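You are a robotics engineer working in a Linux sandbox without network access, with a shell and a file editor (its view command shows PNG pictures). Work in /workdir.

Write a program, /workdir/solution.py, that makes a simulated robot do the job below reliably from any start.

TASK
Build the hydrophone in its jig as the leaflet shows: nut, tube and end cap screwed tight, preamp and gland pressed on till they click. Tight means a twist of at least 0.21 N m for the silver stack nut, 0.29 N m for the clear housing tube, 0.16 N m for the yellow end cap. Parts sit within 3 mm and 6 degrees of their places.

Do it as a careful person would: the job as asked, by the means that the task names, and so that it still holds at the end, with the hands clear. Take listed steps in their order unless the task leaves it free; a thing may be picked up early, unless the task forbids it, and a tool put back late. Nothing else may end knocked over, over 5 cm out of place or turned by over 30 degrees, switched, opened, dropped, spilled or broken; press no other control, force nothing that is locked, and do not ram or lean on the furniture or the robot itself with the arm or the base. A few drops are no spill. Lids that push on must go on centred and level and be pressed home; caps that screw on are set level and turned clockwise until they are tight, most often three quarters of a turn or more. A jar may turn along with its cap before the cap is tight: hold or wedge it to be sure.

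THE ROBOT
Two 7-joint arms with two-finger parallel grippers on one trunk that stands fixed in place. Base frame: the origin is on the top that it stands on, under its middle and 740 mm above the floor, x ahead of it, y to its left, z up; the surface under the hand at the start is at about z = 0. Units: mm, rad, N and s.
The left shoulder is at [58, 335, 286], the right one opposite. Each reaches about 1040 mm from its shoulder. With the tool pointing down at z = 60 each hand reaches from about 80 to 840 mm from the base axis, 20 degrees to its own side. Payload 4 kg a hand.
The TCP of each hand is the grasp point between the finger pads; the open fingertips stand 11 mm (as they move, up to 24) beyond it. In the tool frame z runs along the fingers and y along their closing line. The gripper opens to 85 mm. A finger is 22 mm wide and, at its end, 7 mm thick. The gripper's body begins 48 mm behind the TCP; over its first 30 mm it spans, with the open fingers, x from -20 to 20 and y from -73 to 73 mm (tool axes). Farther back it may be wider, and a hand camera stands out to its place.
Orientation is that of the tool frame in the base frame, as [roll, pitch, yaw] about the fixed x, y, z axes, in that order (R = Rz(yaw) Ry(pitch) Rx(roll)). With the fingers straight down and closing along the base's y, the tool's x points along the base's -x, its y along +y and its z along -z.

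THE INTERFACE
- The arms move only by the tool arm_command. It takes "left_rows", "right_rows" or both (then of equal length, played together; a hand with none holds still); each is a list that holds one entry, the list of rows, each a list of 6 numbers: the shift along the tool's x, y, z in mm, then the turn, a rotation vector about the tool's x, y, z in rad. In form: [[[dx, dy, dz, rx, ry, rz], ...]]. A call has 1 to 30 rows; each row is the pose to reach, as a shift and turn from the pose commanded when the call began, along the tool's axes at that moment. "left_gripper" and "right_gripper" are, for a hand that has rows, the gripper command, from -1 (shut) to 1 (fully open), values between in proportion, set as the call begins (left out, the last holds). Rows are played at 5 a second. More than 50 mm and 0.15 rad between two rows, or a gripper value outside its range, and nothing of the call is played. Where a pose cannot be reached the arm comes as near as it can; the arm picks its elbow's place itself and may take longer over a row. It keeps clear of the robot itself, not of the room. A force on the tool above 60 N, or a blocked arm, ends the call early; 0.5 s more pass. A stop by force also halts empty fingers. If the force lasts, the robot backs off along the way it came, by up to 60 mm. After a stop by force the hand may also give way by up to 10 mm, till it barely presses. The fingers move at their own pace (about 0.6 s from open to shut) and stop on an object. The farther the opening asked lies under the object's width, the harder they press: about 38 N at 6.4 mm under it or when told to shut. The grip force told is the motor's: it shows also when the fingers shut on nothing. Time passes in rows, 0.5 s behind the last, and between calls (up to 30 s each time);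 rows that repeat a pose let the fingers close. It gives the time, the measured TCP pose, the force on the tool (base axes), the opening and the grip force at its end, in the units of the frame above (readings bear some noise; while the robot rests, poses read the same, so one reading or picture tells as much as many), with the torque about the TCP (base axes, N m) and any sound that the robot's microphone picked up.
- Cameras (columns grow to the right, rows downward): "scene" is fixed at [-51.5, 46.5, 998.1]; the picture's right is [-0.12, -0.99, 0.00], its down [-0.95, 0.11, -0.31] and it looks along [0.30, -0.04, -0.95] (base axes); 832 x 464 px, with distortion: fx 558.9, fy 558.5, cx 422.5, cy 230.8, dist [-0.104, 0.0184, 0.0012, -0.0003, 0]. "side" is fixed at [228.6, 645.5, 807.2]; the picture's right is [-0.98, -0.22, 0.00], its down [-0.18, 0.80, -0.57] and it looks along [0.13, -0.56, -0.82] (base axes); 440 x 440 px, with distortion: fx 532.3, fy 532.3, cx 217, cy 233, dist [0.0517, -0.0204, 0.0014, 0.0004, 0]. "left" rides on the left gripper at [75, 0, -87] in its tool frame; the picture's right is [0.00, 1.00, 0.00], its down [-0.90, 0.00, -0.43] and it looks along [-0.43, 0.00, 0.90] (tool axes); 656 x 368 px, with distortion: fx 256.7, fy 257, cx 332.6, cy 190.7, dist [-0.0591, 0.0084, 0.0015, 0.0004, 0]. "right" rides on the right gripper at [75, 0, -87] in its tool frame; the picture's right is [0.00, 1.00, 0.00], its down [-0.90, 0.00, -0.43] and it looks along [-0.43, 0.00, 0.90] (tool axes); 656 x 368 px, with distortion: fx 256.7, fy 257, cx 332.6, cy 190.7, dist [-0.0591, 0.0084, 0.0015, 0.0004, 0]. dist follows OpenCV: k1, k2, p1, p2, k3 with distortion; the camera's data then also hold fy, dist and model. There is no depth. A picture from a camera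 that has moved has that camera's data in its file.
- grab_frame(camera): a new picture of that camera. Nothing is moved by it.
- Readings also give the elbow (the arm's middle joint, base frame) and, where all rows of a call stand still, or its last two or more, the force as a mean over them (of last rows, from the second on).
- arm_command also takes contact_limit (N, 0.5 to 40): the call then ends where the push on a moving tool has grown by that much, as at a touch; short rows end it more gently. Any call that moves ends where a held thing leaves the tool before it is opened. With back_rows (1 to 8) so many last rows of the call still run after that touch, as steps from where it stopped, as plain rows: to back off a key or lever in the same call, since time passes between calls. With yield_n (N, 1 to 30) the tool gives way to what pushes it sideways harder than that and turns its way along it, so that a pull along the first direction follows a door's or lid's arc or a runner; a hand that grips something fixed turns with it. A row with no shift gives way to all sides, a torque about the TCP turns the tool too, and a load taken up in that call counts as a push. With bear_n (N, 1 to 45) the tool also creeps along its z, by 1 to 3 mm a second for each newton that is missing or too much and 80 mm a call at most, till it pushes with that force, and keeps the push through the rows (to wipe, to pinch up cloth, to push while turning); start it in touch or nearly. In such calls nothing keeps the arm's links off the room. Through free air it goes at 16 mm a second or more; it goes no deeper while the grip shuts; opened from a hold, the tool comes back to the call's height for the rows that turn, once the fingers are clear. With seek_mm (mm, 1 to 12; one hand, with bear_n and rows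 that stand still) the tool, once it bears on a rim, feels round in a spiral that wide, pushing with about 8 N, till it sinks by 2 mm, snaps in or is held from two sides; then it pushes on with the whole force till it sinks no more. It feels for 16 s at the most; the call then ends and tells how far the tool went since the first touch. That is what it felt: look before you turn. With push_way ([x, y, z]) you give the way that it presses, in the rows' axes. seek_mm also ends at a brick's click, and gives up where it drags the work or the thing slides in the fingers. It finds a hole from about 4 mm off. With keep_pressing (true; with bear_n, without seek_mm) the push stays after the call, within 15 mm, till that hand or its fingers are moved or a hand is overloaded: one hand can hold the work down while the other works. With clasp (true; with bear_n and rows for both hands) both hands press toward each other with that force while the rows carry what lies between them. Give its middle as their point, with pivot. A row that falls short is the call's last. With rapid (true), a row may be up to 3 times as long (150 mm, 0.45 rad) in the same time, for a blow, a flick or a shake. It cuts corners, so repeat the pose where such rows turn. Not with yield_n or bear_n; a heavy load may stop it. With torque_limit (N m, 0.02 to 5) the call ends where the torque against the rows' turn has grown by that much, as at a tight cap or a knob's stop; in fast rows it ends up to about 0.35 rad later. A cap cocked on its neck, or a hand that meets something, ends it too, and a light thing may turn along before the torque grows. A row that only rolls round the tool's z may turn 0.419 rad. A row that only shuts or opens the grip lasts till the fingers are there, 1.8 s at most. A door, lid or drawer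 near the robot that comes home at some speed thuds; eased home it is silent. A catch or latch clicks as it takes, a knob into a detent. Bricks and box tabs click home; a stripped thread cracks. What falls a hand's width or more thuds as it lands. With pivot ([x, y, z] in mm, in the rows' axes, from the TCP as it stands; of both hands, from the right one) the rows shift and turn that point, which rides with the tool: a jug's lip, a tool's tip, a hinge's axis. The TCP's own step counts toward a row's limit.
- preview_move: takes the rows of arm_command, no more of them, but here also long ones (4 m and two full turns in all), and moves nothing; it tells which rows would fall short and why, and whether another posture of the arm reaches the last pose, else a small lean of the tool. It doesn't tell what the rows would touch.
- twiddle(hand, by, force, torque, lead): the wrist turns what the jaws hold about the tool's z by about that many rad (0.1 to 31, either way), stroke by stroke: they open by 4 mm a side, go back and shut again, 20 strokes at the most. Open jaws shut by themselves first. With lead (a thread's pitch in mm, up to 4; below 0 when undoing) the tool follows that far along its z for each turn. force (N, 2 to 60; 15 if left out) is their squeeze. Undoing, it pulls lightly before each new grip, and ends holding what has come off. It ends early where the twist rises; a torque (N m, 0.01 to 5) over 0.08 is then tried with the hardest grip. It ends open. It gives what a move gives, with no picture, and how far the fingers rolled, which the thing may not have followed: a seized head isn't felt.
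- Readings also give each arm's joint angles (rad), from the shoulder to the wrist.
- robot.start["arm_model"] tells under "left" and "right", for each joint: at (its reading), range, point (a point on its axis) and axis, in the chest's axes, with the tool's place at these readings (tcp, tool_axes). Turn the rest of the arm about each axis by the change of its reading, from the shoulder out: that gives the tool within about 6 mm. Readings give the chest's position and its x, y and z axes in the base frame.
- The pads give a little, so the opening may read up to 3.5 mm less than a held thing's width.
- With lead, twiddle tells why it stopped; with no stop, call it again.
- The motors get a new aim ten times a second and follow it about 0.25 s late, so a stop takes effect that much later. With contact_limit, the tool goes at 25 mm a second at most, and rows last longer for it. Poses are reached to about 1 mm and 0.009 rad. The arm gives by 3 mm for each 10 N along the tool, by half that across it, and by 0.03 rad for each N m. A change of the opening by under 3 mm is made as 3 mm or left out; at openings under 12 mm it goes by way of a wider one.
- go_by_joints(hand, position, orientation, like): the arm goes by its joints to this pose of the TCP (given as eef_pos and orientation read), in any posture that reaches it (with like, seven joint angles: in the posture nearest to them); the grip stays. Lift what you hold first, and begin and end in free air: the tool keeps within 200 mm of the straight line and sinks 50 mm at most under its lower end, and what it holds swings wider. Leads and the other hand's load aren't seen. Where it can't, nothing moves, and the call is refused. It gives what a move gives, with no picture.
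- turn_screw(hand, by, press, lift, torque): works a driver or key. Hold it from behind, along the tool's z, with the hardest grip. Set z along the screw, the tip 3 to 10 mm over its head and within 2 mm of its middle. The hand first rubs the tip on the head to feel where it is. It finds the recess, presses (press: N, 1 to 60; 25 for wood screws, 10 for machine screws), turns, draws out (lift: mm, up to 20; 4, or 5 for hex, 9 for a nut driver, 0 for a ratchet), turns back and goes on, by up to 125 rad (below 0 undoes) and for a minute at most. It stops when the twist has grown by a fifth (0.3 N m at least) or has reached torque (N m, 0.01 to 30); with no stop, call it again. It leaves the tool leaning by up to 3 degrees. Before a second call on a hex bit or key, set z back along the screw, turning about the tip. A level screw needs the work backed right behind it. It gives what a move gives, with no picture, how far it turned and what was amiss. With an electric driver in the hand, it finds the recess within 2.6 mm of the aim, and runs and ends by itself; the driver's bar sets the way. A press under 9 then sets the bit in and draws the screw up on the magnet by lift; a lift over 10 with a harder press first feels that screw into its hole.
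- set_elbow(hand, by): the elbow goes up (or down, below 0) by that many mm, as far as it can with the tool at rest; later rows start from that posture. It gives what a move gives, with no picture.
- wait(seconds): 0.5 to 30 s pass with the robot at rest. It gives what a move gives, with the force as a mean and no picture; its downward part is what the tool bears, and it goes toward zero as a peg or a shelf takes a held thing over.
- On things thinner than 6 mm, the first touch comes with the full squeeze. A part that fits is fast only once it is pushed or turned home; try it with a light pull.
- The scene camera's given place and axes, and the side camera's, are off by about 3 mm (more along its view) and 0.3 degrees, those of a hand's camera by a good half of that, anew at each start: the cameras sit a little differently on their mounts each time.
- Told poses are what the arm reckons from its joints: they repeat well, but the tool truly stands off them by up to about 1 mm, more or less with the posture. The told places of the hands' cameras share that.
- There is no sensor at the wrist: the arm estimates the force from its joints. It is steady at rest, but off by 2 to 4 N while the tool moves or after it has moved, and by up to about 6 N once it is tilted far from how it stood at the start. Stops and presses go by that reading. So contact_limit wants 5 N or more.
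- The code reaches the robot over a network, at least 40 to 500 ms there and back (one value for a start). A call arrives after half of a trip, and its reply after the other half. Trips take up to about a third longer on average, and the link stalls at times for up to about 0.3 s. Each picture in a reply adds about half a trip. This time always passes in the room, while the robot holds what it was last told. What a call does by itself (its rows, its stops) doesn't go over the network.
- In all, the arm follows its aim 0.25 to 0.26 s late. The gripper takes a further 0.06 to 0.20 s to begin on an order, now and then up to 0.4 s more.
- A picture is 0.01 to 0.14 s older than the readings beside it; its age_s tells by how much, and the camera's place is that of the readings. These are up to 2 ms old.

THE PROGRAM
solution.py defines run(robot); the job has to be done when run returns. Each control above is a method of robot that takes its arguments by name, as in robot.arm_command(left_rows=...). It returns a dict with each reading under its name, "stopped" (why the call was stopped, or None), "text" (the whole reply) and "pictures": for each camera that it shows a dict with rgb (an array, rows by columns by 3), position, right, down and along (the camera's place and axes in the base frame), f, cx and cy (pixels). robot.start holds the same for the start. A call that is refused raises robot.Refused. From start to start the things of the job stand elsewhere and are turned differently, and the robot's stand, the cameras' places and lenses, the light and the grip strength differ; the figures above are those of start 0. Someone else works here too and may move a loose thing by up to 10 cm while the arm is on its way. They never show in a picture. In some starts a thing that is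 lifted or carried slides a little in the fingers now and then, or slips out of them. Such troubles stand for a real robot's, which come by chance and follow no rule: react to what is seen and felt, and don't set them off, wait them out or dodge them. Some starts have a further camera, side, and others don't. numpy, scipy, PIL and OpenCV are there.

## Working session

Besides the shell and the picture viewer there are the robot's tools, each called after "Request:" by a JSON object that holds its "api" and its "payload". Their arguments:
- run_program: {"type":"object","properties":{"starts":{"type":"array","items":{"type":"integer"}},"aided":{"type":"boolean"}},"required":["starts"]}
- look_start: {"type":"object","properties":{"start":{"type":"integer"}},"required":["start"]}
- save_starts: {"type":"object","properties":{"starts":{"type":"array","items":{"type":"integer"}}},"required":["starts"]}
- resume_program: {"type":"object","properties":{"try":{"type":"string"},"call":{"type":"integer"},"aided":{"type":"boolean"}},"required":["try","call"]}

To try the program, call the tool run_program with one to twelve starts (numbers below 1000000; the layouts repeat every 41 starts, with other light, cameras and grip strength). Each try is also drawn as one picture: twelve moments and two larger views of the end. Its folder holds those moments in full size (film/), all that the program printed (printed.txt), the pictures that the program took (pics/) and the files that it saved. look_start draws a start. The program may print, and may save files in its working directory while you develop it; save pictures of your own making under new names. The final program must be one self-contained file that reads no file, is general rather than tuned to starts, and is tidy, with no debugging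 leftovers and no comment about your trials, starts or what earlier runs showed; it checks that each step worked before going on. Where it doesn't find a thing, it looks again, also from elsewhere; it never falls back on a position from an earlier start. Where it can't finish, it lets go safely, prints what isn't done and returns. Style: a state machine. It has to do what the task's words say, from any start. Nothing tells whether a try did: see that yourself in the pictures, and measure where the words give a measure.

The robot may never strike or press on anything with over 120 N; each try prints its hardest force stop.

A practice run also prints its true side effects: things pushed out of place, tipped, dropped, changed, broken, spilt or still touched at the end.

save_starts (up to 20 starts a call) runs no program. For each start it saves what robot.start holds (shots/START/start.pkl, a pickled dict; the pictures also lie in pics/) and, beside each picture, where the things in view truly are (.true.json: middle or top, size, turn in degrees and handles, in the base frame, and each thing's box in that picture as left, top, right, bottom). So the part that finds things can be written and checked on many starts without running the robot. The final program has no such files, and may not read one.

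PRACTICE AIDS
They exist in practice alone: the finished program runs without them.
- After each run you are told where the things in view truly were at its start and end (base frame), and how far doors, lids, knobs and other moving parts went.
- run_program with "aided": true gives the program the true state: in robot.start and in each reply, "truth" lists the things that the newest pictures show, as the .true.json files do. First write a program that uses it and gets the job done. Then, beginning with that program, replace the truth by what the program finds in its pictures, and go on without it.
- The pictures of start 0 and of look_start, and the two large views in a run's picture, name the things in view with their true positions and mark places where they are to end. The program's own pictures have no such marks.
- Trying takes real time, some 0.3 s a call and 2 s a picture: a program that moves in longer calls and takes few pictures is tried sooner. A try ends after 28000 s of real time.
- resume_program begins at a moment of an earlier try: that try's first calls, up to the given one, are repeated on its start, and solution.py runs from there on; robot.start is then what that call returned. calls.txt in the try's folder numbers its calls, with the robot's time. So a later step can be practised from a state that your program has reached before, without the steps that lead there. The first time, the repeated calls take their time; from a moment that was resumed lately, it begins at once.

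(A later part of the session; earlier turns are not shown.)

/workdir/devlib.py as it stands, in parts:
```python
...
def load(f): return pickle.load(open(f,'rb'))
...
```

```bash
cd /workdir; cat src/d_kit.py src/e_plans.py
```

```text
# ---------------------------------------------------------------- the kit and its leaflet

@dataclass(frozen=True)
class Kind:
    """A round part. Heights count from its middle along its axis, which points up once it is fitted."""
    name: str
    outline: tuple              # corners of the half section: (radius, height, paint up to the next corner)
    width: float                # what the pads close on
    hold: tuple                 # the heights that the pads cover when they come along the axis
    waist: tuple                # the same when they come from the side
    slants: tuple = (0,)        # angles between fingers and axis with which it can be fitted
    wall: float = 0.0           # a soft ring is pinched by its wall, at this radius
    either_way: bool = False    # both ends are alike
    stands: bool = True

    @cached_property
    def radius(self):
        return max(corner[0] for corner in self.outline)

    @cached_property
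    def half(self):
        return max(corner[1] for corner in self.outline)

    @property
    def opening(self):
        """How far the fingers open to take it or let it go."""
        return min(self.width + (8 if self.wall else 16), FULL_OPENING)


def ring(name, paint, outer, inner, half, **grip):
    outline = tuple((r, h, paint) for r, h in ((inner, half), (outer, half), (outer, -half), (inner, -half)))
    return Kind(name, outline, either_way=True, **{"width": 2 * outer, "waist": (-half, half), **grip})


SEAL = ring("seal ring", "red", 28.5, 23.5, 2.5, width=5, hold=(-2.5, 2.5), slants=(38,), wall=26)
SLEEVE = ring("sleeve", "blue", 6, 3.5, 22.5, hold=(6.5, 22.5), waist=(0, 20))
PIEZO = ring("piezo ring", "cream", 17, 6.5, 4, hold=(-3.2, 4))
COPPER = ring("contact ring", "copper", 19, 6.5, 2.5, hold=(-3, 2.5))
WEIGHT = ring("tail weight", "brass", 19, 3.5, 7, hold=(-5, 7))
NUT = ring("stack nut", "silver", 14, 3.3, 7, hold=(-4, 7))
PREAMP = Kind("preamp", ((2, 9, "brass"), (6, 9, "green"), (17, 9, "green"), (17, -9, "green"), (2, -9, "brass")),
              width=34, hold=(-6, 9), waist=(-9, 9))
TUBE = Kind("housing tube", ((23.5, 56, "black"), (26.5, 56, "black"), (26.5, 44, "clear"), (26, -44, "black"),
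                             (28, -44, "black"), (28, -56, "black"), (22.5, -56, "black"), (22.5, -44, "clear"),
                             (23.5, 44, "black")), width=53, hold=(26, 56), waist=(6, 28))
CAP = Kind("end cap", ((5.5, 10, "yellow"), (29, 10, "yellow"), (29, -10, "yellow"), (26.5, -10, "yellow"),
                       (26.5, 0, "yellow"), (5.5, 0, "yellow")), width=58, hold=(-6, 10), waist=(-10, 10))
GLAND = Kind("cable gland", ((0, 19.5, "black"), (3.7, 19.5, "black"), (6.5, 3.5, "black"), (9.2, 3.5, "black"),
                             (9.2, -10.5, "black"), (5, -10.5, "brass"), (5, -19.5, "brass"), (0, -19.5, "brass")),
             width=18.5, hold=(-8.5, 3.5), waist=(-8.5, 13.5), slants=(0, 90), stands=False)


@dataclass(frozen=True)
class Step:
    """One part of the build. Heights are those of the part's middle over the bench."""
    kind: Kind
    rest: float                 # where it comes to rest when it is put on
    home: float                 # where it ends
    twist: float = 0.0          # the least twist that makes it tight (N m)
    pitch: float = 0.0
    push: float = 0.0           # the force that makes it click (N)


STEPS = (Step(SEAL, 22, 22), Step(SLEEVE, 56.5, 56.5),
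         *(Step(kind, z, z) for kind, z in zip((PIEZO, COPPER) * 4, np.arange(38, 78, 6.5))),
         Step(WEIGHT, 87.8, 87.8), Step(NUT, 108, 101.4, twist=0.21, pitch=1.0), Step(PREAMP, 128, 119.5, push=20),
         Step(TUBE, 84.4, 80, twist=0.29, pitch=1.5), Step(CAP, 140.6, 136, twist=0.16, pitch=1.5),
         Step(GLAND, 163, 156.8, push=22))


@dataclass(eq=False)
class Part:
    kind: Kind
    at: np.ndarray
    axis: np.ndarray

    @property
    def tilt(self):
        return angle_between(self.axis, UP)

    @property
    def pose(self):
        return Pose(self.at, shortest_turn(UP, self.axis))

    @property
    def body(self):
        return Cylinder(self.at - self.kind.half * self.axis, self.at + self.kind.half * self.axis, self.kind.radius)

    def points(self):
        """Points round the part."""
        hoop = np.array([self.kind.radius * heading(a) for a in np.arange(12) * math.pi / 6])
        heights = np.linspace(-self.kind.half, self.kind.half, 2 + int(self.kind.half / 12))
        return self.pose.to_world(np.vstack([hoop + UP * h for h in heights]))

    def seen_from(self, tool):
        return Part(self.kind, tool.to_local(self.at), self.axis @ tool.axes)

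    def carried_to(self, tool):
        return Part(self.kind, tool.to_world(self.at), tool.axes @ self.axis)


BOARD_TOP, PLATE_TOP, BOSS_TOP, ROD_TOP = 9.0, 20.0, 34.0, 123.0
BOARD_FROM, BOARD_TO = vec(-138, -300, -20), vec(162, 300, BOARD_TOP)
PEDESTALS = ((5, 170), (5, 240), (-70, 170), (-70, 240), (5, -105), (-70, -105), (-70, -175))
CROSS, PIN, BUSH = vec(90, 120, 0), vec(0, 110, 0), vec(95, -215, 0)
HOLDER_TOP = 17.0
LEAFLET_WIDTH, LEAFLET_HEIGHT, LEAFLET_SLOPE = 420.0, 297.0, rad(27)
TRAVEL_HEIGHT = 82.0      # nothing that lies loose on the bench is as high as this


@dataclass
class Bench:
    """What is known of the work place."""
    jig: np.ndarray             # the rod's axis, at the height of the bench
    leaflet: Pose               # the middle of its lower edge, with z up along the sheet
    mast_top: np.ndarray        # the scene camera, on its mast between the arms
    loose: list
    done: int = 0               # how many steps of the build are done

    def box(self, low, high):
        return Box.between(self.jig + low, self.jig + high)

    def floor(self, points, margin=0.0):
        """The height of the board or the bench under the points."""
        return np.where(self.box(BOARD_FROM, BOARD_TO).distance(points * vec(1, 1, 0)) <= margin, BOARD_TOP, 0.0)

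    def built(self):
        return [Part(step.kind, self.jig + UP * step.home, UP) for step in STEPS[:self.done]]

    def work(self):
        """The jig with what stands in it."""
        return [self.box(vec(-49, -49, 0), vec(49, 49, PLATE_TOP)), Cylinder.standing(self.jig, 22, BOSS_TOP),
                Cylinder.standing(self.jig, 3, ROD_TOP)] + [part.body for part in self.built()]

    def holders(self):
        arms = [self.box(CROSS - half, CROSS + half + UP * HOLDER_TOP) for half in (vec(34, 3, 0), vec(3, 34, 0))]
        return arms + [Cylinder.standing(self.jig + PIN, 3, 22), Cylinder.standing(self.jig + BUSH, 14, 20),
                       *(Cylinder.standing(self.jig + vec(x, y, 0), 10, 20) for x, y in PEDESTALS)]

    def room(self):
        """The leaflet behind the board, the walls with the window sill, and the robot's own stands."""
        sheet = vec(40, LEAFLET_WIDTH / 2, LEAFLET_HEIGHT / 2)
        return [Box(Pose(self.leaflet.to_world(sheet * vec(1, 0, 1)), self.leaflet.axes), sheet + 3),
                self.box(vec(405, -2000, -500), vec(900, 2000, 2000)),
                self.box(vec(345, -2000, 310), vec(900, 2000, 2000)),
                self.box(vec(-2000, -1200, -500), vec(900, -650, 2000)),
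                Cylinder.standing(vec(0, 0, 0), 58, 60), Box.between((-70, -36, 0), (82, 36, 135)),
                Cylinder(vec(-20, 0, 100), self.mast_top, 28),
                *(Cylinder.standing(shoulder(side), 56, 340) for side in SIDES)]

    def obstacles(self, but=None):
        """Everything but the floor."""
        return self.work() + self.holders() + self.room() + [part.body for part in self.loose if part is not but]

    def travel_obstacles(self):
        low_things = self.box(vec(-2000, -2000, -500), vec(2000, 2000, TRAVEL_HEIGHT - 20))
        tall = [part.body for part in self.loose if part.points()[:, 2].max() > TRAVEL_HEIGHT - 20]
        return [low_things] + self.work() + self.room() + tall

    def is_clear(self, points, obstacles, margin):
        return (points[:, 2] - self.floor(points)).min() > 0.5 and clearance(points, obstacles, margin) >= margin


# ---------------------------------------------------------------- where the hand goes

YAWS = np.array([turn(UP * rad(degrees)) for degrees in range(0, 360, 15)])
LEANS = (0, 12, -12, 24, -24, 35, -35, 45, -45)
FLOOR_GAP = 1.2           # the fingertips stay this far over what a part lies on
UPRIGHT, LYING = 0.0, math.pi / 2
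STEEPEST_SET_DOWN = rad(92)


@dataclass
class Pinch:
    """A way to pinch a part: the line on it that the pads should cover, and the tool orientations for that."""
    part: Part
    line: np.ndarray
    axes: np.ndarray
    width: float
    opening: float
    wall: float = 0.0


@dataclass
class Grasp:
    side: str
    pose: Pose
    pinch: Pinch
    cost: float

    @cached_property
    def held(self):
        return self.pinch.part.seen_from(self.pose)

    @cached_property
    def hover(self):
        """The pose from which the hand comes in."""
        lowest = self.pose.to_world(hand_points(self.pinch.opening))[:, 2].min()
        way = self.pose.axes[:, 2]
        return self.pose.moved(way * max(TRAVEL_HEIGHT - lowest, 45) / way[2])


def fits_directly(held):
    """Whether a part that is held like this can go straight onto the work."""
    slant = math.degrees(angle_between(held.axis, -UP))
    return abs(held.axis[1]) < 0.3 and any(abs(slant - allowed) < 1 for allowed in held.kind.slants)


def raised(pose, points, height):
    """The pose, lifted till none of its points is below that height."""
    return pose.moved(UP * max(height - pose.to_world(points)[:, 2].min(), 0))


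def axes_closing_along(closing, ways, leans):
    """Tool orientations with the fingers along these ways, and with these leans from the steepest way."""
    steepest = unit(closing * closing[2] - UP)
    leaning = [turn(closing * rad(lean)) @ steepest for lean in leans]
    ways = ways + [way for way in leaning if all(way @ other < math.cos(rad(3)) for other in ways)]
    return [np.column_stack([np.cross(closing, way), closing, way]) for way in ways if way[2] < -0.64]


def pinches(part, cramped):
    """The ways to pinch a part; in a cramped place also those that grip it less well."""
    kind, flat = part.kind, abs(part.axis[2]) > math.cos(rad(40))
    gap = 7 if cramped else kind.opening - kind.width
    spins = range(0, 360, 15) if flat else [end + roll for end in (0, 180) for roll in (0, 15, -15, 28, -28)]
    for turned in [part, replace(part, axis=-part.axis)][:1 + (kind.either_way and not flat)]:
        axes = []
        for spin in spins:
            closing = turn(turned.axis * rad(spin)) @ across(turned.axis)
            level = abs(closing[2]) < 0.03
            if level or flat or cramped:
                ways = [turn(closing * rad(slant)) @ -turned.axis for s in kind.slants for slant in {s, -s}]
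                axes += axes_closing_along(closing, ways, LEANS if not kind.wall and (level or not flat) else ())
        span = kind.hold if flat and turned.axis[2] > 0 else kind.waist
        line = turned.at + np.linspace(*span, 16)[:, None] * turned.axis
        room = kind.half - span[1]
        for shift in (0, room, -room, -2 * room) if cramped and room > 5 else (0,):
            for wall in {kind.wall, -kind.wall} if axes else ():
                yield Pinch(turned, line + shift * turned.axis, np.array(axes), kind.width, kind.width + gap, wall)
    if cramped and abs(part.axis[2]) < 0.35 and 2 * kind.half + gap < FULL_OPENING:
        axes = np.array(axes_closing_along(part.axis, [], LEANS) + axes_closing_along(-part.axis, [], LEANS))
        for shift in (0, 6, -6):
            line = part.at + shift * across(part.axis) + np.linspace(-1, 2, 16)[:, None] * UP
            yield Pinch(part, line, axes, 2 * kind.half, 2 * kind.half + gap)


def place_pads(bench, pinch):
    """For each orientation, the TCP that covers the pinch's line best, and the share that it covers."""
    tip, axes, middle = tip_reach(pinch.width), pinch.axes, pinch.line.mean(0)
    along = np.abs(axes[:, :, 2] @ (pinch.line[-1] - middle))
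    crosswise = np.linalg.norm(np.cross(axes[:, :, 2], pinch.part.axis), axis=1)
    if pinch.wall:
        offsets, depth = -7.5 * np.sign(axes[:, 2, :1]), along + 2.5
    else:
        offsets = np.tile(vec(0, 2.5, -2.5, 5, -5, 7, -7), (len(axes), 1))
        depth = along + min(pinch.part.kind.radius, 9) * crosswise
    places = np.stack(np.broadcast_arrays(offsets, pinch.wall, tip - depth[:, None]), -1)
    at = middle - np.einsum("nij,nkj->nki", axes, places)
    edges = ((pinch.width / 2, tip), (pinch.width / 2 + 7, tip), (pinch.opening / 2 + 7, tip_reach(pinch.opening)))
    corners = np.array([[(x, side * y, z) for x in (PAD_HALF, -PAD_HALF) for y, z in edges] for side in (1, -1)])
    corners = at[:, :, None, None] + np.einsum("nij,fcj->nfci", axes, corners)[:, None]
    lack = (bench.floor(corners, 1).max(-1) + FLOOR_GAP - corners[..., 2].min(-1)).max(-1).clip(0)
    upward = unit(UP - axes[:, :, 1] * axes[:, 2:, 1])
    at = at + (upward / upward[:, 2:])[:, None] * lack[..., None]
    local = np.einsum("nkpi,nij->nkpj", pinch.line - at[:, :, None], axes)
    covered = (np.abs(local[..., 0]) < PAD_HALF + 0.1) & (local[..., 2] < tip + 0.1 - 1.5 * crosswise[:, None, None])
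    shares = covered.mean(-1) - np.abs(local[..., 0].mean(-1)) / 60
    return at[np.arange(len(at)), shares.argmax(1)], shares.max(1)


def find_grasps(bench, part, hands, cramped):
    """All grasps of the part that are in reach, best first; hands tells how each tool stands now."""
    grasps = []
    for pinch in pinches(part, cramped):
        at, cover = place_pads(bench, pinch)
        fingers = pinch.axes[:, :, 2]
        for side, now in hands.items():
            slack = np.min([posture(side, p, pinch.axes).slack for p in (at, at - 75 * fingers, at + 80 * UP)], 0)
            costs = (strain(slack) + 2 * (1 - cover) + np.arccos(np.minimum(-fingers[:, 2], 1)) ** 2
                     + 2 * np.abs(pinch.axes[:, 2, 1]) + np.linalg.norm(pinch.line.mean(0) - part.at) / 60
                     + max(-SIDES[side] * (part.at[1] - bench.jig[1]) - 40, 0) / 200
                     + 0.08 * np.linalg.norm(rotvec_of(now.axes.T @ pinch.axes), axis=1))
            grasps += [Grasp(side, Pose(at[i], pinch.axes[i]), pinch, costs[i])
                       for i in np.flatnonzero((slack > 0) & (cover > 0.3))]
    return sorted(grasps, key=lambda grasp: grasp.cost)


def has_room(grasp, obstacles, gap):
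    """Whether the open fingers keep that gap from the obstacles on their way in, and the housing some more."""
    fingers, housing = finger_points(grasp.pinch.opening), housing_points(grasp.pinch.opening)
    if grasp.pose.to_world(housing)[:, 2].min() < BOARD_TOP + 10:
        return False
    return all(clearance(p.to_world(fingers), obstacles, gap) >= gap
               and clearance(p.to_world(housing), obstacles, gap + 5) >= gap + 5
               for p in (grasp.pose.towards(grasp.hover, share) for share in (0, 1, 0.25, 0.5)))


def resting_axes(held, tilt):
    """Tool orientations, one for each yaw, that give the held part that tilt."""
    options = [shortest_turn(TOOL_DOWN @ held.axis, vec(sign * math.sin(tilt), 0, math.cos(tilt))) @ TOOL_DOWN
               for sign in (1, -1)]
    return YAWS @ min(options, key=lambda axes: axes[2, 2])


def entry_height(bench, kind):
    """The height of a part's middle as it waits over the work."""
    return max([ROD_TOP] + [part.at[2] + part.kind.half for part in bench.built()]) + kind.half + 12


def fit_poses(bench, side, held, now):
    """Tool poses that hold the part over the work, best first, each with how far it can go down from there."""
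    step = STEPS[bench.done]
    top = entry_height(bench, held.kind)
    points = hand_points(held.kind.opening)
    obstacles = bench.obstacles()
    options = []
    for axes in resting_axes(held, UPRIGHT):
        pose = Pose(bench.jig + UP * top - axes @ held.at, axes)
        slack = postures(side, [pose.moved(UP * 30), pose, pose.moved(UP * (step.home - top))]).slack.min()
        if slack > 0:
            options.append((strain(slack) + 0.1 * np.linalg.norm(rotvec_of(now.axes.T @ axes)), pose))
    for _, pose in sorted(options, key=lambda option: option[0]):
        path = [pose.moved(UP * (z - top)).to_world(points) for z in (top, (top + step.rest) / 2, max(step.rest, 58))]
        if all(bench.is_clear(p, obstacles[len(bench.work()):], 8) for p in path):
            yield pose


def free_spots(bench, part):
    """Level places with room for the part, on the board or beside it."""
    x, y = np.meshgrid(np.arange(-190, 130, 30.0), np.arange(-440, 441, 30.0))
    spots = bench.jig + np.column_stack([x.ravel(), y.ravel(), np.zeros(x.size)])
    size = math.hypot(part.kind.radius, part.kind.half * (part.kind is not TUBE))
    spots[:, 2] = bench.floor(spots)
    room = np.min([o.distance(spots + UP * 6) for o in bench.obstacles(but=part)], 0) - size
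    level = bench.floor(spots, size + 8) == spots[:, 2]
    inside = bench.box(BOARD_FROM + vec(size + 8, size + 8, 0), BOARD_TO - vec(size + 8, size + 8, 0))
    level &= (spots[:, 2] == 0) | (inside.distance(spots * vec(1, 1, 0)) <= 0)
    return spots[level & (room > 16)], room[level & (room > 16)]


def set_down_poses(bench, part, side, held, tilt):
    """Tool poses that set the held part down with that tilt, best first."""
    kind = held.kind
    spots, room = free_spots(bench, part)
    axes = resting_axes(held, tilt)
    at = (spots + UP * (kind.radius if tilt else kind.half))[:, None] - axes @ held.at
    slack = np.minimum(posture(side, at, axes).slack, posture(side, at + UP * 90, axes).slack)
    from_above = np.max([posture(s, spots + UP * 40, tool_axes(math.pi)).slack for s in SIDES], 0)
    costs = strain(slack) + (strain(from_above) - np.minimum(room, 45) / 45
                             + np.linalg.norm(spots - bench.jig, axis=1) / 500)[:, None]
    costs[slack < 0.03] = math.inf
    obstacles, points = bench.obstacles(but=part), hand_points(kind.opening)
    for index in np.argsort(costs, axis=None)[:min(400, np.isfinite(costs).sum())]:
        pose = Pose(at.reshape(-1, 3)[index], axes[index % len(axes)])
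        housing = pose.to_world(housing_points(FULL_OPENING))
        if housing[:, 2].min() < BOARD_TOP + 10:
            return
        tips = pose.to_world(finger_points(kind.width))
        pose = pose.moved(UP * np.clip((bench.floor(tips) + 0.6 - tips[:, 2]).max(), 0, 3))
        if bench.is_clear(np.vstack([pose.to_world(points), held.carried_to(pose).points() + UP]), obstacles, 10):
            yield pose


def plan_picks(bench, part, hands, arms, regrasps=2):
    """Ways to take the part, best first: a grasp, and the tilt to set it down with if it can't go on directly."""
    obstacles = {side: bench.obstacles(but=part) + arms.get(side, []) for side in hands}
    tilts = [UPRIGHT] * (regrasps > 0 and part.kind.stands) + [LYING] * (regrasps > 1 and part.tilt > rad(45))
    for cramped in (False, True)[:1 + (regrasps > 1)]:
        grasps = find_grasps(bench, part, hands, cramped)
        for gap in (6, 2):
            for grasp in grasps:
                if (fits_directly(grasp.held) and has_room(grasp, obstacles[grasp.side], gap)
                        and any(fit_poses(bench, grasp.side, grasp.held, grasp.pose))):
                    yield grasp, None
        for tilt in tilts:
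            leans = [angle_between(resting_axes(grasp.held, tilt)[0][:, 2], -UP) for grasp in grasps]
            ranked = sorted((g.cost + 0.7 * lean ** 2, i) for i, (g, lean) in enumerate(zip(grasps, leans))
                            if lean < STEEPEST_SET_DOWN)
            roomy = (grasps[i] for _, i in ranked if has_room(grasps[i], obstacles[grasps[i].side], 2))
            for grasp in islice(roomy, 10):
                if any(useful_set_downs(bench, part, grasp.side, grasp.held, tilt, hands)):
                    yield grasp, tilt


def useful_set_downs(bench, part, side, held, tilt, hands):
    """The set-down poses from which the part can be taken again in a better way."""
    rest = replace(bench, loose=[other for other in bench.loose if other is not part])
    for pose in islice(set_down_poses(bench, part, side, held, tilt), 6):
        regrasps = int(tilt == LYING and part.kind.stands)
        if any(plan_picks(rest, held.carried_to(pose), hands, {}, regrasps)):
            yield pose


def view_poses(bench, side, target, opening, liked_axes):
    """Tool poses from which the hand's camera sees the target from above, best first."""
    axes = np.concatenate([[liked_axes]] + [YAWS @ tool_axes(0, rad(lean)) for lean in (0, -20, 20, 38)])
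    turning = np.linalg.norm(rotvec_of(liked_axes.T @ axes), axis=1)
    options = []
    for distance, sideways in product((160, 200, 260), (0, -0.3, 0.12)):
        sight = axes @ unit(vec(sideways, 0, 1))
        at = target - axes @ CAMERA_IN_TOOL - distance * sight
        slack = posture(side, at, axes).slack
        costs = strain(slack) / 2 + 4 * (1 + sight[:, 2]) + distance / 150 + 0.3 * turning
        options += [(costs[i], Pose(at[i], axes[i])) for i in np.flatnonzero(slack > 0)]
    obstacles, points = bench.travel_obstacles(), hand_points(opening)
    for _, pose in sorted(options, key=lambda option: option[0]):
        line = np.linspace(pose.to_world(CAMERA_IN_TOOL), target, 12)[:-3]
        if clearance(pose.to_world(points), obstacles) > 15 and clearance(line, bench.work()[3:]) > 0:
            yield pose
```

```bash
cd /workdir; cat src/h_hands.py collect.py devkit.py devlib.py lay.py mont.py
```

```text
# ---------------------------------------------------------------- both hands on the bench

PARKED = {side: Pose(vec(350, 420 * sign, 290), tool_axes(rad(-90 * sign))) for side, sign in SIDES.items()}
PARKED_JOINTS = [-0.28, 0.25, 0.0, 1.75, 0.0, 1.15, -1.29]


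class Hands:
    """Moves the two arms about the bench, one at a time, while the other waits at its side."""

    def __init__(self, robot):
        self.readings = dict(robot.start)
        self.arms = {side: Arm(robot, side, self.readings) for side in SIDES}
        self.bench = None

    def other(self, arm):
        return next(other for other in self.arms.values() if other is not arm)

    def tools(self):
        return {side: arm.aim for side, arm in self.arms.items()}

    def parked_links(self):
        """For each arm, the other one as it stands when it waits."""
        return {side: links(other, PARKED[other], posture(other, PARKED[other].at, PARKED[other].axes).elbow)
                for side, other in zip(SIDES, reversed(SIDES))}

    def unwind(self, arm):
        """Takes the arm to its waiting place by its joints, whatever posture it is in."""
        pose = PARKED[arm.side]
        arm.call("go_by_joints", hand=arm.side, position=pose.at.tolist(), like=PARKED_JOINTS,
                 orientation=Rotation.from_matrix(pose.axes).as_euler("xyz").tolist())
        arm.aim = arm.pose

    def park(self, arm):
        if np.linalg.norm(arm.aim.at - PARKED[arm.side].at) > 10 and not self.move(arm, PARKED[arm.side]):
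            arm.run([arm.aim.moved(UP * max(PARKED[arm.side].at[2] - arm.aim.at[2], 1))])
            self.unwind(arm)

    def travel(self, arm, goal, load=None, opening=None):
        """Takes the hand to the goal after the other has made room; tells whether there was a way."""
        self.park(self.other(arm))
        if self.move(arm, goal, load, opening):
            return True
        for yaw in (90, 180, 270):
            halfway = Pose(vec(370, 200 * SIDES[arm.side], 280), tool_axes(rad(yaw)))
            if any(self.routes(arm, halfway, goal, load)) and self.move(arm, halfway, load):
                return self.move(arm, goal, load, opening)
        return False

    def routes(self, arm, start, goal, load):
        points = np.vstack([hand_points(FULL_OPENING if load is None else load.kind.opening)]
                           + ([] if load is None else [load.points()]))
        other = self.other(arm)
        obstacles = self.bench.travel_obstacles() + links(other.side, other.pose, vec(*other.read("elbow")))
        return find_routes(arm.side, start, goal, points, obstacles)

    def move(self, arm, goal, load=None, opening=None):
        for route in islice(self.routes(arm, arm.aim, goal, load), 3):
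            if arm.can_follow(route):
                arm.run(route, 40 if load is None else 32, opening)
                self.raise_elbow(arm)
                return True
        return False

    def raise_elbow(self, arm):
        sag = posture(arm.side, arm.aim.at, arm.aim.axes).elbow[2] - arm.read("elbow")[2]
        if sag > 45:
            arm.call("set_elbow", hand=arm.side, by=float(sag))


import sys,time; sys.path.insert(0,'/workdir')
from devkit import *
def run(robot):
    t0=time.time()
    H=Hands(robot); shots=[]
    def snap(cam,tag):
        r=robot.grab_frame(camera=cam); p=dict(r['pictures'][cam]); p['png']=cv2.imencode('.png',p.pop('rgb'))[1]
        shots.append(dict(tag=tag,cam=cam,pic=p,rd={k:v for k,v in H.readings.items() if k not in('pictures','truth','arm_model','text')},truth=r.get('truth')))
        return r['truth']
    for a in H.arms.values():
        try: H.unwind(a)
        except Trouble as e: print('UNWIND',e)
    T=snap('scene','scene')+snap('left','park')+snap('right','park')
    T=list({(t['name'],tuple(t['centre'])):t for t in T}.values())
    s=[t for t in T if 'seal' in t['name']][0]['centre']; J=vec(s[0]-90,s[1]-120,0)
    b=H.bench=Bench(J,true_leaflet(T,J),robot.start['pictures']['scene']['position'],[true_part(t,J) for t in T if kind_of(t)])
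    def go(a,p,tag,**k):
        try: ok=H.travel(a,p,**k)
        except Trouble as e: print('TROUBLE',tag,e); return False
        if not ok: print('NOWAY',tag,a.side,p.at.round())
        return ok
    for side,a in H.arms.items():
        az=bearing(J-shoulder(side))
        for k,(roll,z,off) in enumerate([(-45,150,75),(-45,175,0),(-135,175,0),(-225,175,0),(-315,175,0),(-225,150,75)]):
            R=tool_axes(az+SIDES[side]*rad(roll))
            if go(a,Pose(J+UP*z-R[:,0]*off,R),f'cal{k}'): snap(side,f'cal{k}')
        for kind in ((PIEZO,SLEEVE,SEAL,TUBE) if side=='left' else (COPPER,WEIGHT,NUT,PREAMP,CAP,GLAND)):
            p=next((q for q in b.loose if q.kind is kind),None)
            if p is None: print('MISSING',kind.name); continue
            b.done=0; g=find_grasps(b,p,{side:a.aim},False)+find_grasps(b,p,{side:a.aim},True)
            g=next((x for x in g if has_room(x,b.obstacles(but=p),2)),None)
            v=next(view_poses(b,side,p.at,85,g.pose.axes if g else a.aim.axes),None)
            if v is not None and go(a,v,'look '+kind.name,opening=g.pinch.opening if g else 85): snap(side,'look '+kind.name)
            if g is not None and go(a,g.hover,'hover '+kind.name): snap(side,'hover '+kind.name)
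            if g is None: print('no grasp',kind.name)
    H.park(a); snap('scene','end')
    pickle.dump(dict(J=J,shots=shots),open('shots.pkl','wb')); print('real',round(time.time()-t0),time.strftime('%X'))
from hydro import *
import lay,pickle
KINDS={'seal':SEAL,'sleeve':SLEEVE,'piezo':PIEZO,'contact':COPPER,'weight':WEIGHT,'nut':NUT,'can':PREAMP,'tube':TUBE,'cap':CAP,'gland':GLAND}
def kind_of(t):
    w=t['name'].split(); return KINDS.get(w[1] if w[-1]=='ring' else w[-1])
def true_part(t,J=None):
    k=kind_of(t); c=vec(*t['centre']); tilt=rad(t['tilt'])
    if t['tilt']<3: return Part(k,c,UP.copy())
    az=heading(rad(t['yaw']-90))
    if t['tilt']<45 and J is not None:
        d=c-J-vec(12,0,0); e=np.abs(d[:2])-vec(150,300); i=int(np.argmax(e)); az=np.eye(3)[i]*np.sign(d[i])
    return Part(k,c,az*math.sin(tilt)+UP*math.cos(tilt))
def true_bench(i):
    T=lay.truth(i); s=[t for t in T if 'seal' in t['name']][0]['centre']; J=vec(s[0]-90,s[1]-120,0)
    st=pickle.load(open(f'/workdir/shots/{i}/start.pkl','rb'))
    b=Bench(J,true_leaflet(T,J),st['pictures']['scene']['position'],[true_part(t,J) for t in T if kind_of(t)])
    return b
def true_leaflet(T,J):
    L=[t for t in T if 'leaflet' in t['name']]
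    c,y=(at_height(L[0]['centre'],0),rad(L[0]['yaw']+90)) if L else (J+vec(280,0,0),0)
    return Pose(c-heading(y)*96.5,turn(UP*y)@turn(vec(0,LEAFLET_SLOPE,0)))
import numpy as np, cv2, pickle, os, math
from scipy.spatial.transform import Rotation as Rot
def Rz(a): return Rot.from_euler('z',a).as_matrix()
def Ry(a): return Rot.from_euler('y',a).as_matrix()
def Rx(a): return Rot.from_euler('x',a).as_matrix()
DOWN=np.diag([-1.,1,-1])
class Rig:
    def __init__(s,robot):
        s.robot=robot; s.r=dict(robot.start); s.n=0
    def pose(s,h):
        return np.array(s.r[h+'_eef_pos'],float), Rot.from_euler('xyz',s.r[h+'_orientation']).as_matrix()
    def upd(s,r):
        s.r.update(r); return r
    def move(s,h,p,R=None,grip=None,step=40,rstep=0.13,hold=0,**kw):
        while True:
            p0,R0=s.pose(h)
            if R is None: R=R0
            d=R0.T@(np.array(p,float)-p0); w=Rot.from_matrix(R0.T@R).as_rotvec()
            n=max(1,math.ceil(np.linalg.norm(d)/step),math.ceil(np.linalg.norm(w)/rstep))
            m=min(n,30-hold)
            rows=[[float(x) for x in np.r_[d,w]*(i+1)/n] for i in range(m)]
            rows+= [rows[-1]]*hold
            a={h+'_rows':[rows]}
            if grip is not None: a[h+'_gripper']=grip
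            r=s.upd(s.robot.arm_command(**a,**kw))
            if m==n or r['stopped']: return r
    def snap(s,cam,name):
        r=s.robot.grab_frame(camera=cam)
        p=r['pictures'][cam]
        pickle.dump((p,{k:v for k,v in s.r.items() if k not in('pictures',)},r.get('truth')),open(f'{name}.pkl','wb'))
        cv2.imwrite(f'{name}.png',p['rgb'][:,:,::-1])
        return p
def tool(yaw=0,lean=0):
    """yaw about base z; lean>0: fingers point toward +x (before yaw), body leans to the camera side"""
    return Rz(math.radians(yaw))@Ry(-math.radians(lean))@DOWN
def byname(truth):
    T={}
    for t in truth:
        w=t['name'].split(); k=w[1] if w[-1]=='ring' else w[-1]
        T.setdefault(k,[]).append(t)
    return T
def gv(w): return max(-1,min(1,w/42.5-1))
def brief(r,h):
    extra=[l for l in r['text'].split('\n') if not l.startswith(('left_','right_','chest','t:','left joints','right joints'))]
    return f"{h[0]} t={r['t']} p={r[h+'_eef_pos']} o={r[h+'_orientation']} F={r[h+'_contact_force']} M={r[h+'_moment']} w={r[h+'_width']} gf={r[h+'_grip_force']} stop={r['stopped']} {extra}"
def proj(p,P):
    P=np.atleast_2d(P)-p['position']; x=P@p['right']; y=P@p['down']; z=P@p['along']
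    x=x/z;y=y/z;k1,k2,p1,p2,k3=p['dist']; r2=x*x+y*y; f=1+k1*r2+k2*r2*r2
    return np.stack([p['cx']+p['f']*(x*f+2*p1*x*y+p2*(r2+2*x*x)),p['cy']+p['fy']*(y*f+p1*(r2+2*y*y)+2*p2*x*y)],-1)
def ortho(p,c,u,v,half_u,half_v,res=0.25):
    """resample picture p on the plane through c spanned by u (right) and v (up)"""
    a=np.arange(-half_u,half_u,res); b=np.arange(half_v,-half_v,-res)
    A,B=np.meshgrid(a,b); P=np.array(c,float)+A[...,None]*np.array(u,float)+B[...,None]*np.array(v,float)
    q=proj(p,P.reshape(-1,3)).reshape(*A.shape,2).astype(np.float32)
    return cv2.remap(np.ascontiguousarray(p['rgb'][:,:,::-1]),q[...,0],q[...,1],cv2.INTER_CUBIC)
def ruler(im,c0,c1,half_u,half_v,res,step=10):
    for z in range(int(np.ceil((c1-half_v)/step))*step,int(c1+half_v),step):
        y=int((c1+half_v-z)/res); cv2.line(im,(0,y),(25,y),(255,0,255),1); cv2.putText(im,str(z),(27,y+4),0,0.4,(255,0,255),1)
        cv2.line(im,(im.shape[1]-25,y),(im.shape[1],y),(255,0,255),1)
    for x in range(int(np.ceil((c0-half_u)/step))*step,int(c0+half_u),step):
        X=int((x-c0+half_u)/res); cv2.line(im,(X,0),(X,15),(255,0,255),1); cv2.putText(im,str(x),(X-8,27),0,0.35,(255,0,255),1)
    return im
def load(f): return pickle.load(open(f,'rb'))
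def tipz(w): return float(np.interp(w,[0,20,38,57,70.6,85.3],[23.7,23.8,22.4,19.2,15.8,10.7]))
def fine(g,h,p,R,tol=0.2,n=4,log=False):
    es=[]
    for i in range(n):
        g.move(h,p,R,hold=1); e=g.pose(h)[0]-p; es.append(np.round(e,1).tolist())
        if np.linalg.norm(e[:2])<tol: break
    if log: print('   fine',es)
def rel(g,h,d,n=1,hold=0,grip=None,**kw):
    R=g.pose(h)[1]; d=R.T@np.array(d,float)
    rows=[[float(x) for x in np.r_[d*(i+1)/n,0,0,0]] for i in range(n)]; rows+=[rows[-1]]*hold
    a={h+'_rows':[rows]}
    if grip is not None: a[h+'_gripper']=grip
    return g.upd(g.robot.arm_command(**a,**kw))
def brief(r,h):
    extra=[l[:260] for l in r['text'].split('\n') if not l.startswith(('left_','right_','chest','t:','left joints','right joints','stopped in row'))]
    return f"{h[0]} t={r['t']} p={r[h+'_eef_pos']} F={r[h+'_contact_force']} Mz={r[h+'_moment'][2]} w={r[h+'_width']} gf={r[h+'_grip_force']} {(r['stopped'] or '')[:70]} {extra or ''}"
def show(g,word,cam='scene'):
    t=g.robot.grab_frame(camera=cam)['truth']
    print('   truth',[(x['name'].split()[1],x['centre'],x['tilt']) for x in t if word in x['name']],[x['name'] for x in t if 'hydro' in x['name'] and 'leaf' not in x['name']])
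class Rig2(Rig):
    """tracks the commanded pose"""
    def __init__(s,robot):
        super().__init__(robot); s.cmd={h:s.pose(h) for h in('left','right')}
    def sync(s,h,a=1.0):
        p,R=s.pose(h); p0,R0=s.cmd[h]
        s.cmd[h]=(p0+a*(p-p0),R0@Rot.from_rotvec(a*Rot.from_matrix(R0.T@R).as_rotvec()).as_matrix())
    def move(s,h,p=None,R=None,grip=None,step=30,rstep=0.12,hold=0,d=None,**kw):
        if d is not None: p=s.cmd[h][0]+np.array(d,float)
        if p is None: p=s.cmd[h][0]
        if R is None: R=s.cmd[h][1]
        while True:
            p0,R0=s.cmd[h]
            d=R0.T@(np.array(p,float)-p0); w=Rot.from_matrix(R0.T@R).as_rotvec()
            n=max(1,math.ceil(np.linalg.norm(d)/step),math.ceil(np.linalg.norm(w)/rstep))
            m=min(n,30-hold)
            rows=[[float(x) for x in np.r_[d,w]*(i+1)/n] for i in range(m)]
            rows+= [rows[-1]]*hold
            a={h+'_rows':[rows]}
            if grip is not None: a[h+'_gripper']=grip
            r=s.upd(s.robot.arm_command(**a,**kw))
            s.cmd[h]=(p0+R0@d*m/n,R0@Rot.from_rotvec(w*m/n).as_matrix())
            s.sync(h,1.0 if (r['stopped'] or 'reach' in r['text'] or 'bear_n' in kw) else 0.2)
            if m==n or r['stopped']: return r
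    def call(s,name,h,**kw):
        r=s.upd(getattr(s.robot,name)(hand=h,**kw)); s.sync(h); return r
    def park(s,h):
        sg=1 if h=='left' else -1
        p=s.cmd[h][0]
        if p[2]<220: s.move(h,[p[0],p[1],220])
        s.move(h,[380,sg*420,260],tool(sg*40))
def put(g,J,h,c,d,ht,grip_z,yaw,zend,name,release=True):
    R=tool(yaw); under=c[2]-ht/2; zt=grip_z+tipz(d)
    g.park('left' if h=='right' else 'right')
    g.move(h,[c[0],c[1],190],R,grip=gv(d+14)); g.move(h,np.array([c[0],c[1],zt+25]),R)
    g.move(h,d=[0,0,-25],step=7,hold=1); print(name,brief(g.move(h,grip=-1,hold=2),h))
    dz=zt-under
    g.move(h,d=[0,0,12],step=4)
    g.move(h,[c[0],c[1],135+dz]); R=tool(0)
    g.move(h,J+[0,0,128+dz],R,hold=1)
    print('  ',brief(g.move(h,J+[0,0,zend+dz],step=4,contact_limit=6),h),'under',round(g.pose(h)[0][2]-dz,1))
    if release:
        g.move(h,grip=gv(d+14),hold=2); g.move(h,J+[0,0,190])
    return dz
def roll(g,h,ang,step=0.35,dz=0,grip=None,pre=0,**kw):
    n=math.ceil(abs(ang)/step)
    rows=[[0.]*6]*pre+[[0,0,dz*(i+1)/n,0,0,ang*(i+1)/n] for i in range(n)]
    a={h+'_rows':[rows]}
    if grip is not None: a[h+'_gripper']=grip
    r=g.upd(g.robot.arm_command(**a,**kw)); p,R=g.cmd[h]
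    g.cmd[h]=(p+R[:,2]*dz,R@Rz(ang)); g.sync(h,1.0 if r['stopped'] else 0.0)
    return r
def tr(g,word):
    return [(t['centre'],t['yaw'],t['tilt']) for t in g.robot.grab_frame(camera='scene')['truth'] if word in t['name']]
import json,pickle,glob,sys
def truth(i):
    T={}
    for f in sorted(glob.glob(f'/workdir/shots/{i}/pics/*.true.json')):
        for th in json.load(open(f))['things']:
            T[(th['name'],tuple(th['centre']))]=th
    return list(T.values())
if __name__=='__main__':
  for i in range(int(sys.argv[1]),int(sys.argv[2])):
    T=truth(i); s=[t for t in T if 'seal' in t['name']][0]['centre']; J=(s[0]-90,s[1]-120)
    out=f'{i:2d} J={J[0]:.0f},{J[1]:.0f} '
    for k in ('sleeve','weight','nut','preamp','tube','cap','gland','leaflet'):
        for t in T:
            if k in t['name'].split():
                c=t['centre']; out+=f"|{k[:3]} {c[0]:.0f},{c[1]:.0f},{c[2]:.0f}"+(f" t{t['tilt']}" if t['tilt'] else '')+(f" y{t['yaw']:.0f}" if k in('tube','gland','leaflet') else '')
    print(out,len(T))
import cv2,numpy as np,sys
def mont(files,out,cols=3,crop=None,s=1.0,flip=False,label=True):
    ims=[]
    for f in files:
        im=cv2.imread(f) if isinstance(f,str) else f
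        if crop: im=im[crop[1]:crop[3],crop[0]:crop[2]]
        if flip: im=im[::-1,::-1]
        im=np.ascontiguousarray(cv2.resize(im,None,fx=s,fy=s,interpolation=cv2.INTER_CUBIC if s>1 else cv2.INTER_AREA))
        if label and isinstance(f,str): cv2.putText(im,f.split('/')[-1][:-4],(3,14),0,0.5,(255,0,255),1)
        ims.append(im)
    H=max(i.shape[0] for i in ims); W=max(i.shape[1] for i in ims)
    ims=[cv2.copyMakeBorder(i,0,H-i.shape[0],0,W-i.shape[1],0) for i in ims]
    while len(ims)%cols: ims.append(np.zeros_like(ims[0]))
    cv2.imwrite(out,np.vstack([np.hstack(ims[i:i+cols]) for i in range(0,len(ims),cols)]))
```

```bash
cd /workdir; ls runs | tail -8; cat runs/024_start13/printed.txt; python - <<'E'
import pickle
d=pickle.load(open('runs/024_start13/shots.pkl','rb'))
for s in d['shots']:
    f=[(t['name'],t['centre'],t.get('tilt')) for t in s['truth'] if 'foot' in t['name'] or 'tube' in t['name']]
    print(s['tag'],s['cam'],s['rd']['t'],[round(x) for x in s['rd'][('left' if s['cam']=='scene' else s['cam'])+'_eef_pos']],f)
E
ls runs/024_start13 runs/024_start13/film; head -c 1500 runs/024_start13/calls.txt
```

```text
020_start1
021_start1
022_start1
023_start1
024_start0
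024_start13
024_start17
024_start7
NOWAY hover sleeve left [ 359. -305.  107.]
no grasp seal ring
real 52 00:52:28
scene scene 22.4 [350, 420, 290] [('clear housing tube', [433.0, 93.0, 36.0], 91), ('hydrophone foot', [355.0, -140.0, 66.0], 0)]
park left 22.4 [350, 420, 290] [('clear housing tube', [433.0, 93.0, 36.0], 91), ('hydrophone foot', [355.0, -140.0, 66.0], 0)]
park right 22.4 [350, -420, 290] [('clear housing tube', [433.0, 93.0, 36.0], 91), ('hydrophone foot', [355.0, -140.0, 66.0], 0)]
cal0 left 28.1 [337, -213, 148] [('clear housing tube', [433.0, 93.0, 36.0], 91), ('hydrophone foot', [355.0, -140.0, 66.0], 0)]
cal1 left 29.9 [354, -140, 174] [('clear housing tube', [433.0, 93.0, 36.0], 91), ('hydrophone foot', [355.0, -140.0, 66.0], 0)]
cal2 left 34.0 [354, -140, 174] [('clear housing tube', [433.0, 93.0, 36.0], 91), ('hydrophone foot', [355.0, -140.0, 66.0], 0)]
cal3 left 40.8 [355, -140, 175] [('clear housing tube', [433.0, 93.0, 36.0], 91), ('hydrophone foot', [355.0, -140.0, 66.0], 0)]
cal4 left 45.0 [355, -140, 174] [('clear housing tube', [433.0, 93.0, 36.0], 91), ('hydrophone foot', [355.0, -140.0, 66.0], 0)]
cal5 left 49.2 [371, -66, 150] [('clear housing tube', [433.0, 93.0, 36.0], 91), ('hydrophone foot', [355.0, -140.0, 66.0], 0)]
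look piezo ring left 52.0 [379, 103, 94] [('clear housing tube', [433.0, 93.0, 36.0], 91), ('hydrophone foot', [355.0, -140.0, 66.0], 0)]
hover piezo ring left 53.7 [359, 30, 103] [('clear housing tube', [433.0, 93.0, 36.0], 91), ('hydrophone foot', [355.0, -140.0, 66.0], 0)]
look sleeve left 61.0 [367, -276, 90] [('clear housing tube', [414.0, 102.0, 36.0], 91), ('hydrophone foot', [355.0, -140.0, 66.0], 0)]
look seal ring left 68.5 [464, 52, 92] [('clear housing tube', [445.0, 87.0, 36.0], 91), ('hydrophone foot', [355.0, -135.0, 70.0], 6)]
look housing tube left 72.5 [365, 124, 109] [('clear housing tube', [445.0, 87.0, 36.0], 91), ('hydrophone foot', [355.0, -135.0, 70.0], 6)]
hover housing tube left 74.2 [418, 100, 97] [('clear housing tube', [445.0, 87.0, 36.0], 91), ('hydrophone foot', [355.0, -135.0, 70.0], 6)]
cal0 right 82.6 [371, -66, 150] [('clear housing tube', [445.0, 87.0, 36.0], 91), ('hydrophone foot', [355.0, -135.0, 70.0], 6)]
cal1 right 84.5 [355, -141, 175] [('clear housing tube', [445.0, 87.0, 36.0], 91), ('hydrophone foot', [355.0, -135.0, 70.0], 6)]
cal2 right 88.7 [355, -140, 175] [('clear housing tube', [445.0, 87.0, 36.0], 91), ('hydrophone foot', [355.0, -135.0, 70.0], 6)]
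cal3 right 92.9 [355, -140, 175] [('clear housing tube', [445.0, 87.0, 36.0], 91), ('hydrophone foot', [355.0, -135.0, 70.0], 6)]
cal4 right 99.6 [355, -140, 175] [('clear housing tube', [445.0, 87.0, 36.0], 91), ('hydrophone foot', [355.0, -135.0, 70.0], 6)]
cal5 right 103.7 [340, -213, 150] [('clear housing tube', [445.0, 87.0, 36.0], 91), ('hydrophone foot', [355.0, -135.0, 70.0], 6)]
look contact ring right 106.2 [270, -301, 107] [('clear housing tube', [445.0, 87.0, 36.0], 91), ('hydrophone foot', [355.0, -135.0, 70.0], 6)]
hover contact ring right 107.9 [289, -227, 104] [('clear housing tube', [445.0, 87.0, 36.0], 91), ('hydrophone foot', [355.0, -135.0, 70.0], 6)]
look tail weight right 111.2 [345, -509, 89] [('clear housing tube', [445.0, 87.0, 36.0], 91), ('hydrophone foot', [355.0, -135.0, 70.0], 6)]
hover tail weight right 113.0 [364, -436, 102] [('clear housing tube', [445.0, 87.0, 36.0], 91), ('hydrophone foot', [355.0, -135.0, 70.0], 6)]
look stack nut right 116.4 [188, -533, 96] [('clear housing tube', [445.0, 87.0, 36.0], 91), ('hydrophone foot', [355.0, -135.0, 70.0], 6)]
hover stack nut right 118.5 [270, -485, 105] [('clear housing tube', [445.0, 87.0, 36.0], 91), ('hydrophone foot', [355.0, -135.0, 70.0], 6)]
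look preamp right 120.8 [204, -403, 122] [('clear housing tube', [445.0, 87.0, 36.0], 91), ('hydrophone foot', [355.0, -135.0, 70.0], 6)]
hover preamp right 122.9 [281, -358, 105] [('clear housing tube', [445.0, 87.0, 36.0], 91), ('hydrophone foot', [355.0, -135.0, 70.0], 6)]
look end cap right 125.6 [419, -236, 92] [('clear housing tube', [445.0, 87.0, 36.0], 91), ('hydrophone foot', [355.0, -135.0, 70.0], 6)]
hover end cap right 127.4 [485, -198, 97] [('clear housing tube', [445.0, 87.0, 36.0], 91)]
look cable gland right 130.5 [361, -425, 92] [('clear housing tube', [445.0, 87.0, 36.0], 91), ('hydrophone foot', [355.0, -135.0, 70.0], 6)]
hover cable gland right 132.3 [436, -404, 105] [('clear housing tube', [445.0, 87.0, 36.0], 91), ('hydrophone foot', [355.0, -135.0, 70.0], 6)]
end scene 136.8 [349, 420, 290] [('clear housing tube', [445.0, 87.0, 36.0], 91), ('hydrophone foot', [355.0, -135.0, 70.0], 6)]
runs/024_start13:
calls.txt
film
film.png
pics
printed.txt
shots.pkl
solution.py

runs/024_start13/film:
00_0s.png
01_22s.png
02_28s.png
03_41s.png
04_55s.png
05_66s.png
06_79s.png
07_93s.png
08_106s.png
09_119s.png
10_132s.png
11_137s.png
1 10.9 s go_by_joints
2 22.4 s go_by_joints
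3 22.6 s grab_frame
4 23.0 s grab_frame
5 23.4 s grab_frame
6 23.8 s preview_move
7 28.1 s arm_command
8 28.4 s grab_frame
9 28.7 s preview_move
10 29.9 s arm_command
11 30.1 s grab_frame
12 30.5 s preview_move
13 34.0 s arm_command
14 34.3 s grab_frame
15 34.6 s preview_move
16 38.2 s arm_command
17 40.8 s set_elbow
18 41.1 s grab_frame
19 41.5 s preview_move
20 45.0 s arm_command
21 45.3 s grab_frame
22 45.7 s preview_move
23 49.2 s arm_command
24 49.4 s grab_frame
25 49.9 s preview_move
26 52.0 s arm_command
27 52.2 s grab_frame
28 52.6 s preview_move
29 53.7 s arm_command
30 54.0 s grab_frame
31 54.7 s preview_move
32 57.0 s arm_command
33 57.3 s preview_move
34 61.0 s arm_command
35 61.2 s grab_frame
36 62.2 s preview_move
37 65.8 s arm_command
38 66.0 s preview_move
39 68.5 s arm_command
40 68.8 s grab_frame
41 69.2 s preview_move
42 72.5 s arm_command
43 72.8 s grab_frame
44 73.1 s preview_move
45 74.2 s arm_command
46 74.5 s grab_frame
47 74.9 s preview_move
48 79.3 s arm_command
49 79.5 s preview_move
50 82.6 s arm_command
51 82.9 s grab_frame
52 83.2 s preview_move
53 84.5 s arm_command
54 84.8 s grab_frame
55 85.2 s preview_move
56 88.7 s arm_command
57 89.0 s grab_frame
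58 89.3 s preview_move
59 92.9 s arm_command
60 93.1 s grab_frame
61 93.5 s preview_move
62 97.2 s arm_command
63 99.6 s set_elbow
64 99.8 s grab_frame
65 100.2 s preview_move
66 103.7 s arm_command
67 104.0 s grab_frame
68 104.4 s preview_move
69 106.2 s
```

View /workdir/runs/024_start13/film.png

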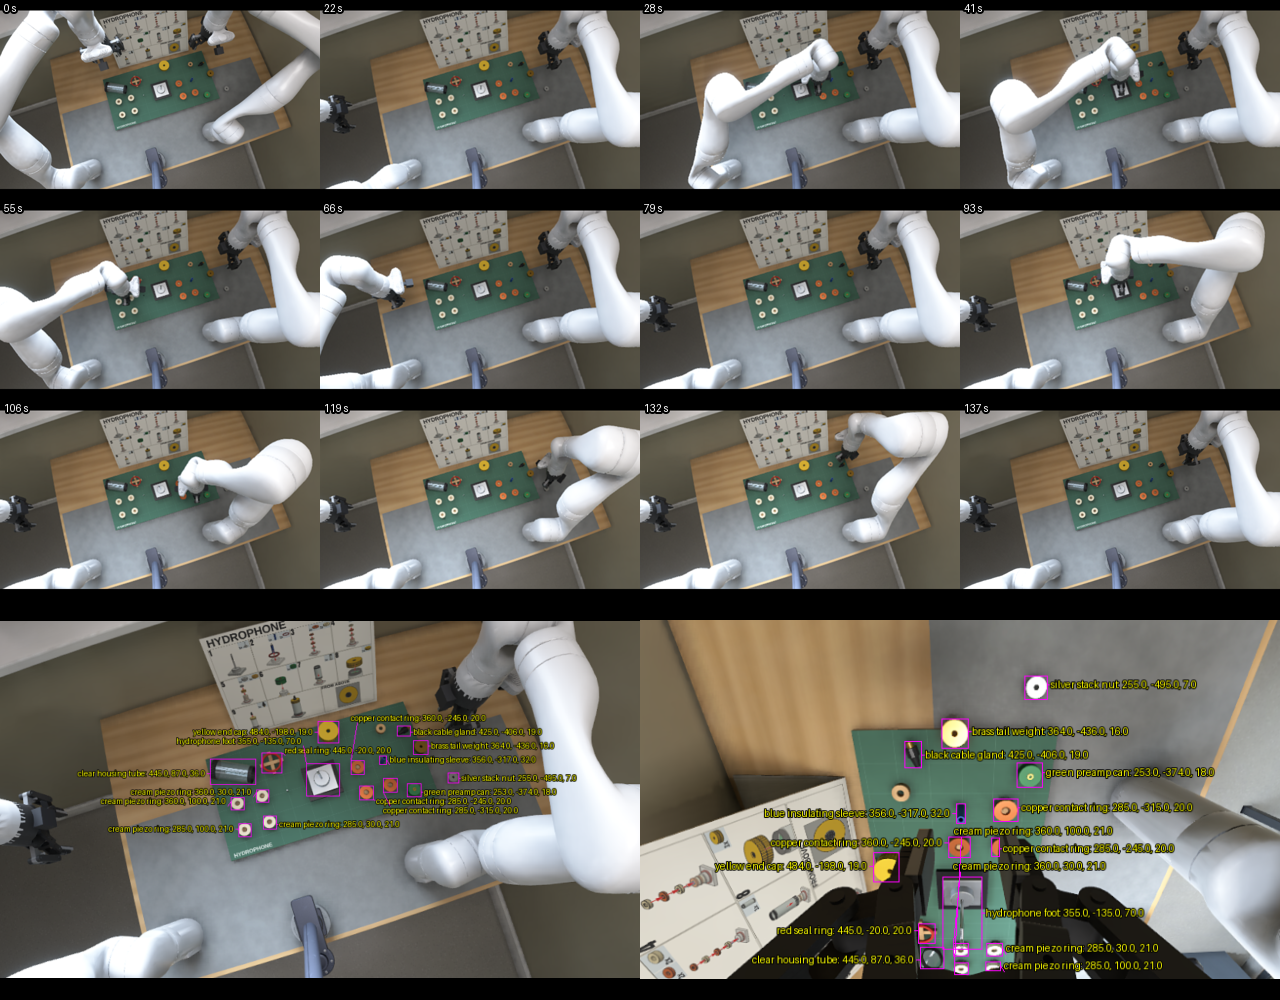

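```bash
cd /workdir; python - <<'E'
import pickle,sys
from devkit import *
d=pickle.load(open('runs/024_start13/shots.pkl','rb'))
for s in d['shots'][8:15]:
    r=s['rd']; print(s['tag'],r['left_eef_pos'],r['left_orientation'],r['left_joint angles'],r['left_elbow'])
E
```

```text
cal5 [371.2, -66.1, 149.6] [3.138, 0.0, -1.801] [0.691, 0.642, -0.344, 1.527, 0.237, 1.016, 0.703] [256.9, 175.0, 624.0]
look piezo ring [379.1, 103.0, 94.0] [-3.14, 0.0, -1.834] [0.382, 0.529, -0.321, 1.986, 0.264, 0.663, 0.963] [258.1, 257.0, 650.0]
hover piezo ring [359.3, 29.8, 102.7] [-3.14, 0.004, -1.835] [0.562, 0.567, -0.321, 1.869, 0.258, 0.747, 0.808] [253.0, 216.0, 642.1]
look sleeve [366.6, -276.3, 90.0] [3.138, -0.206, -1.831] [0.874, 1.011, -0.387, 1.011, 0.213, 1.014, 0.667] [292.1, 60.9, 511.1]
look seal ring [464.3, 52.5, 92.2] [3.138, 0.005, -1.831] [0.405, 0.698, -0.311, 1.639, 0.269, 0.85, 1.004] [310.0, 229.0, 608.8]
look housing tube [364.9, 124.3, 109.0] [-3.142, -0.005, -0.436] [0.649, 0.429, 0.077, 2.061, -0.052, 0.649, -0.101] [203.0, 228.0, 668.0]
hover housing tube [417.7, 100.3, 97.4] [3.141, 0.004, -0.438] [0.618, 0.548, 0.072, 1.88, -0.058, 0.717, -0.077] [242.0, 207.0, 645.0]
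```

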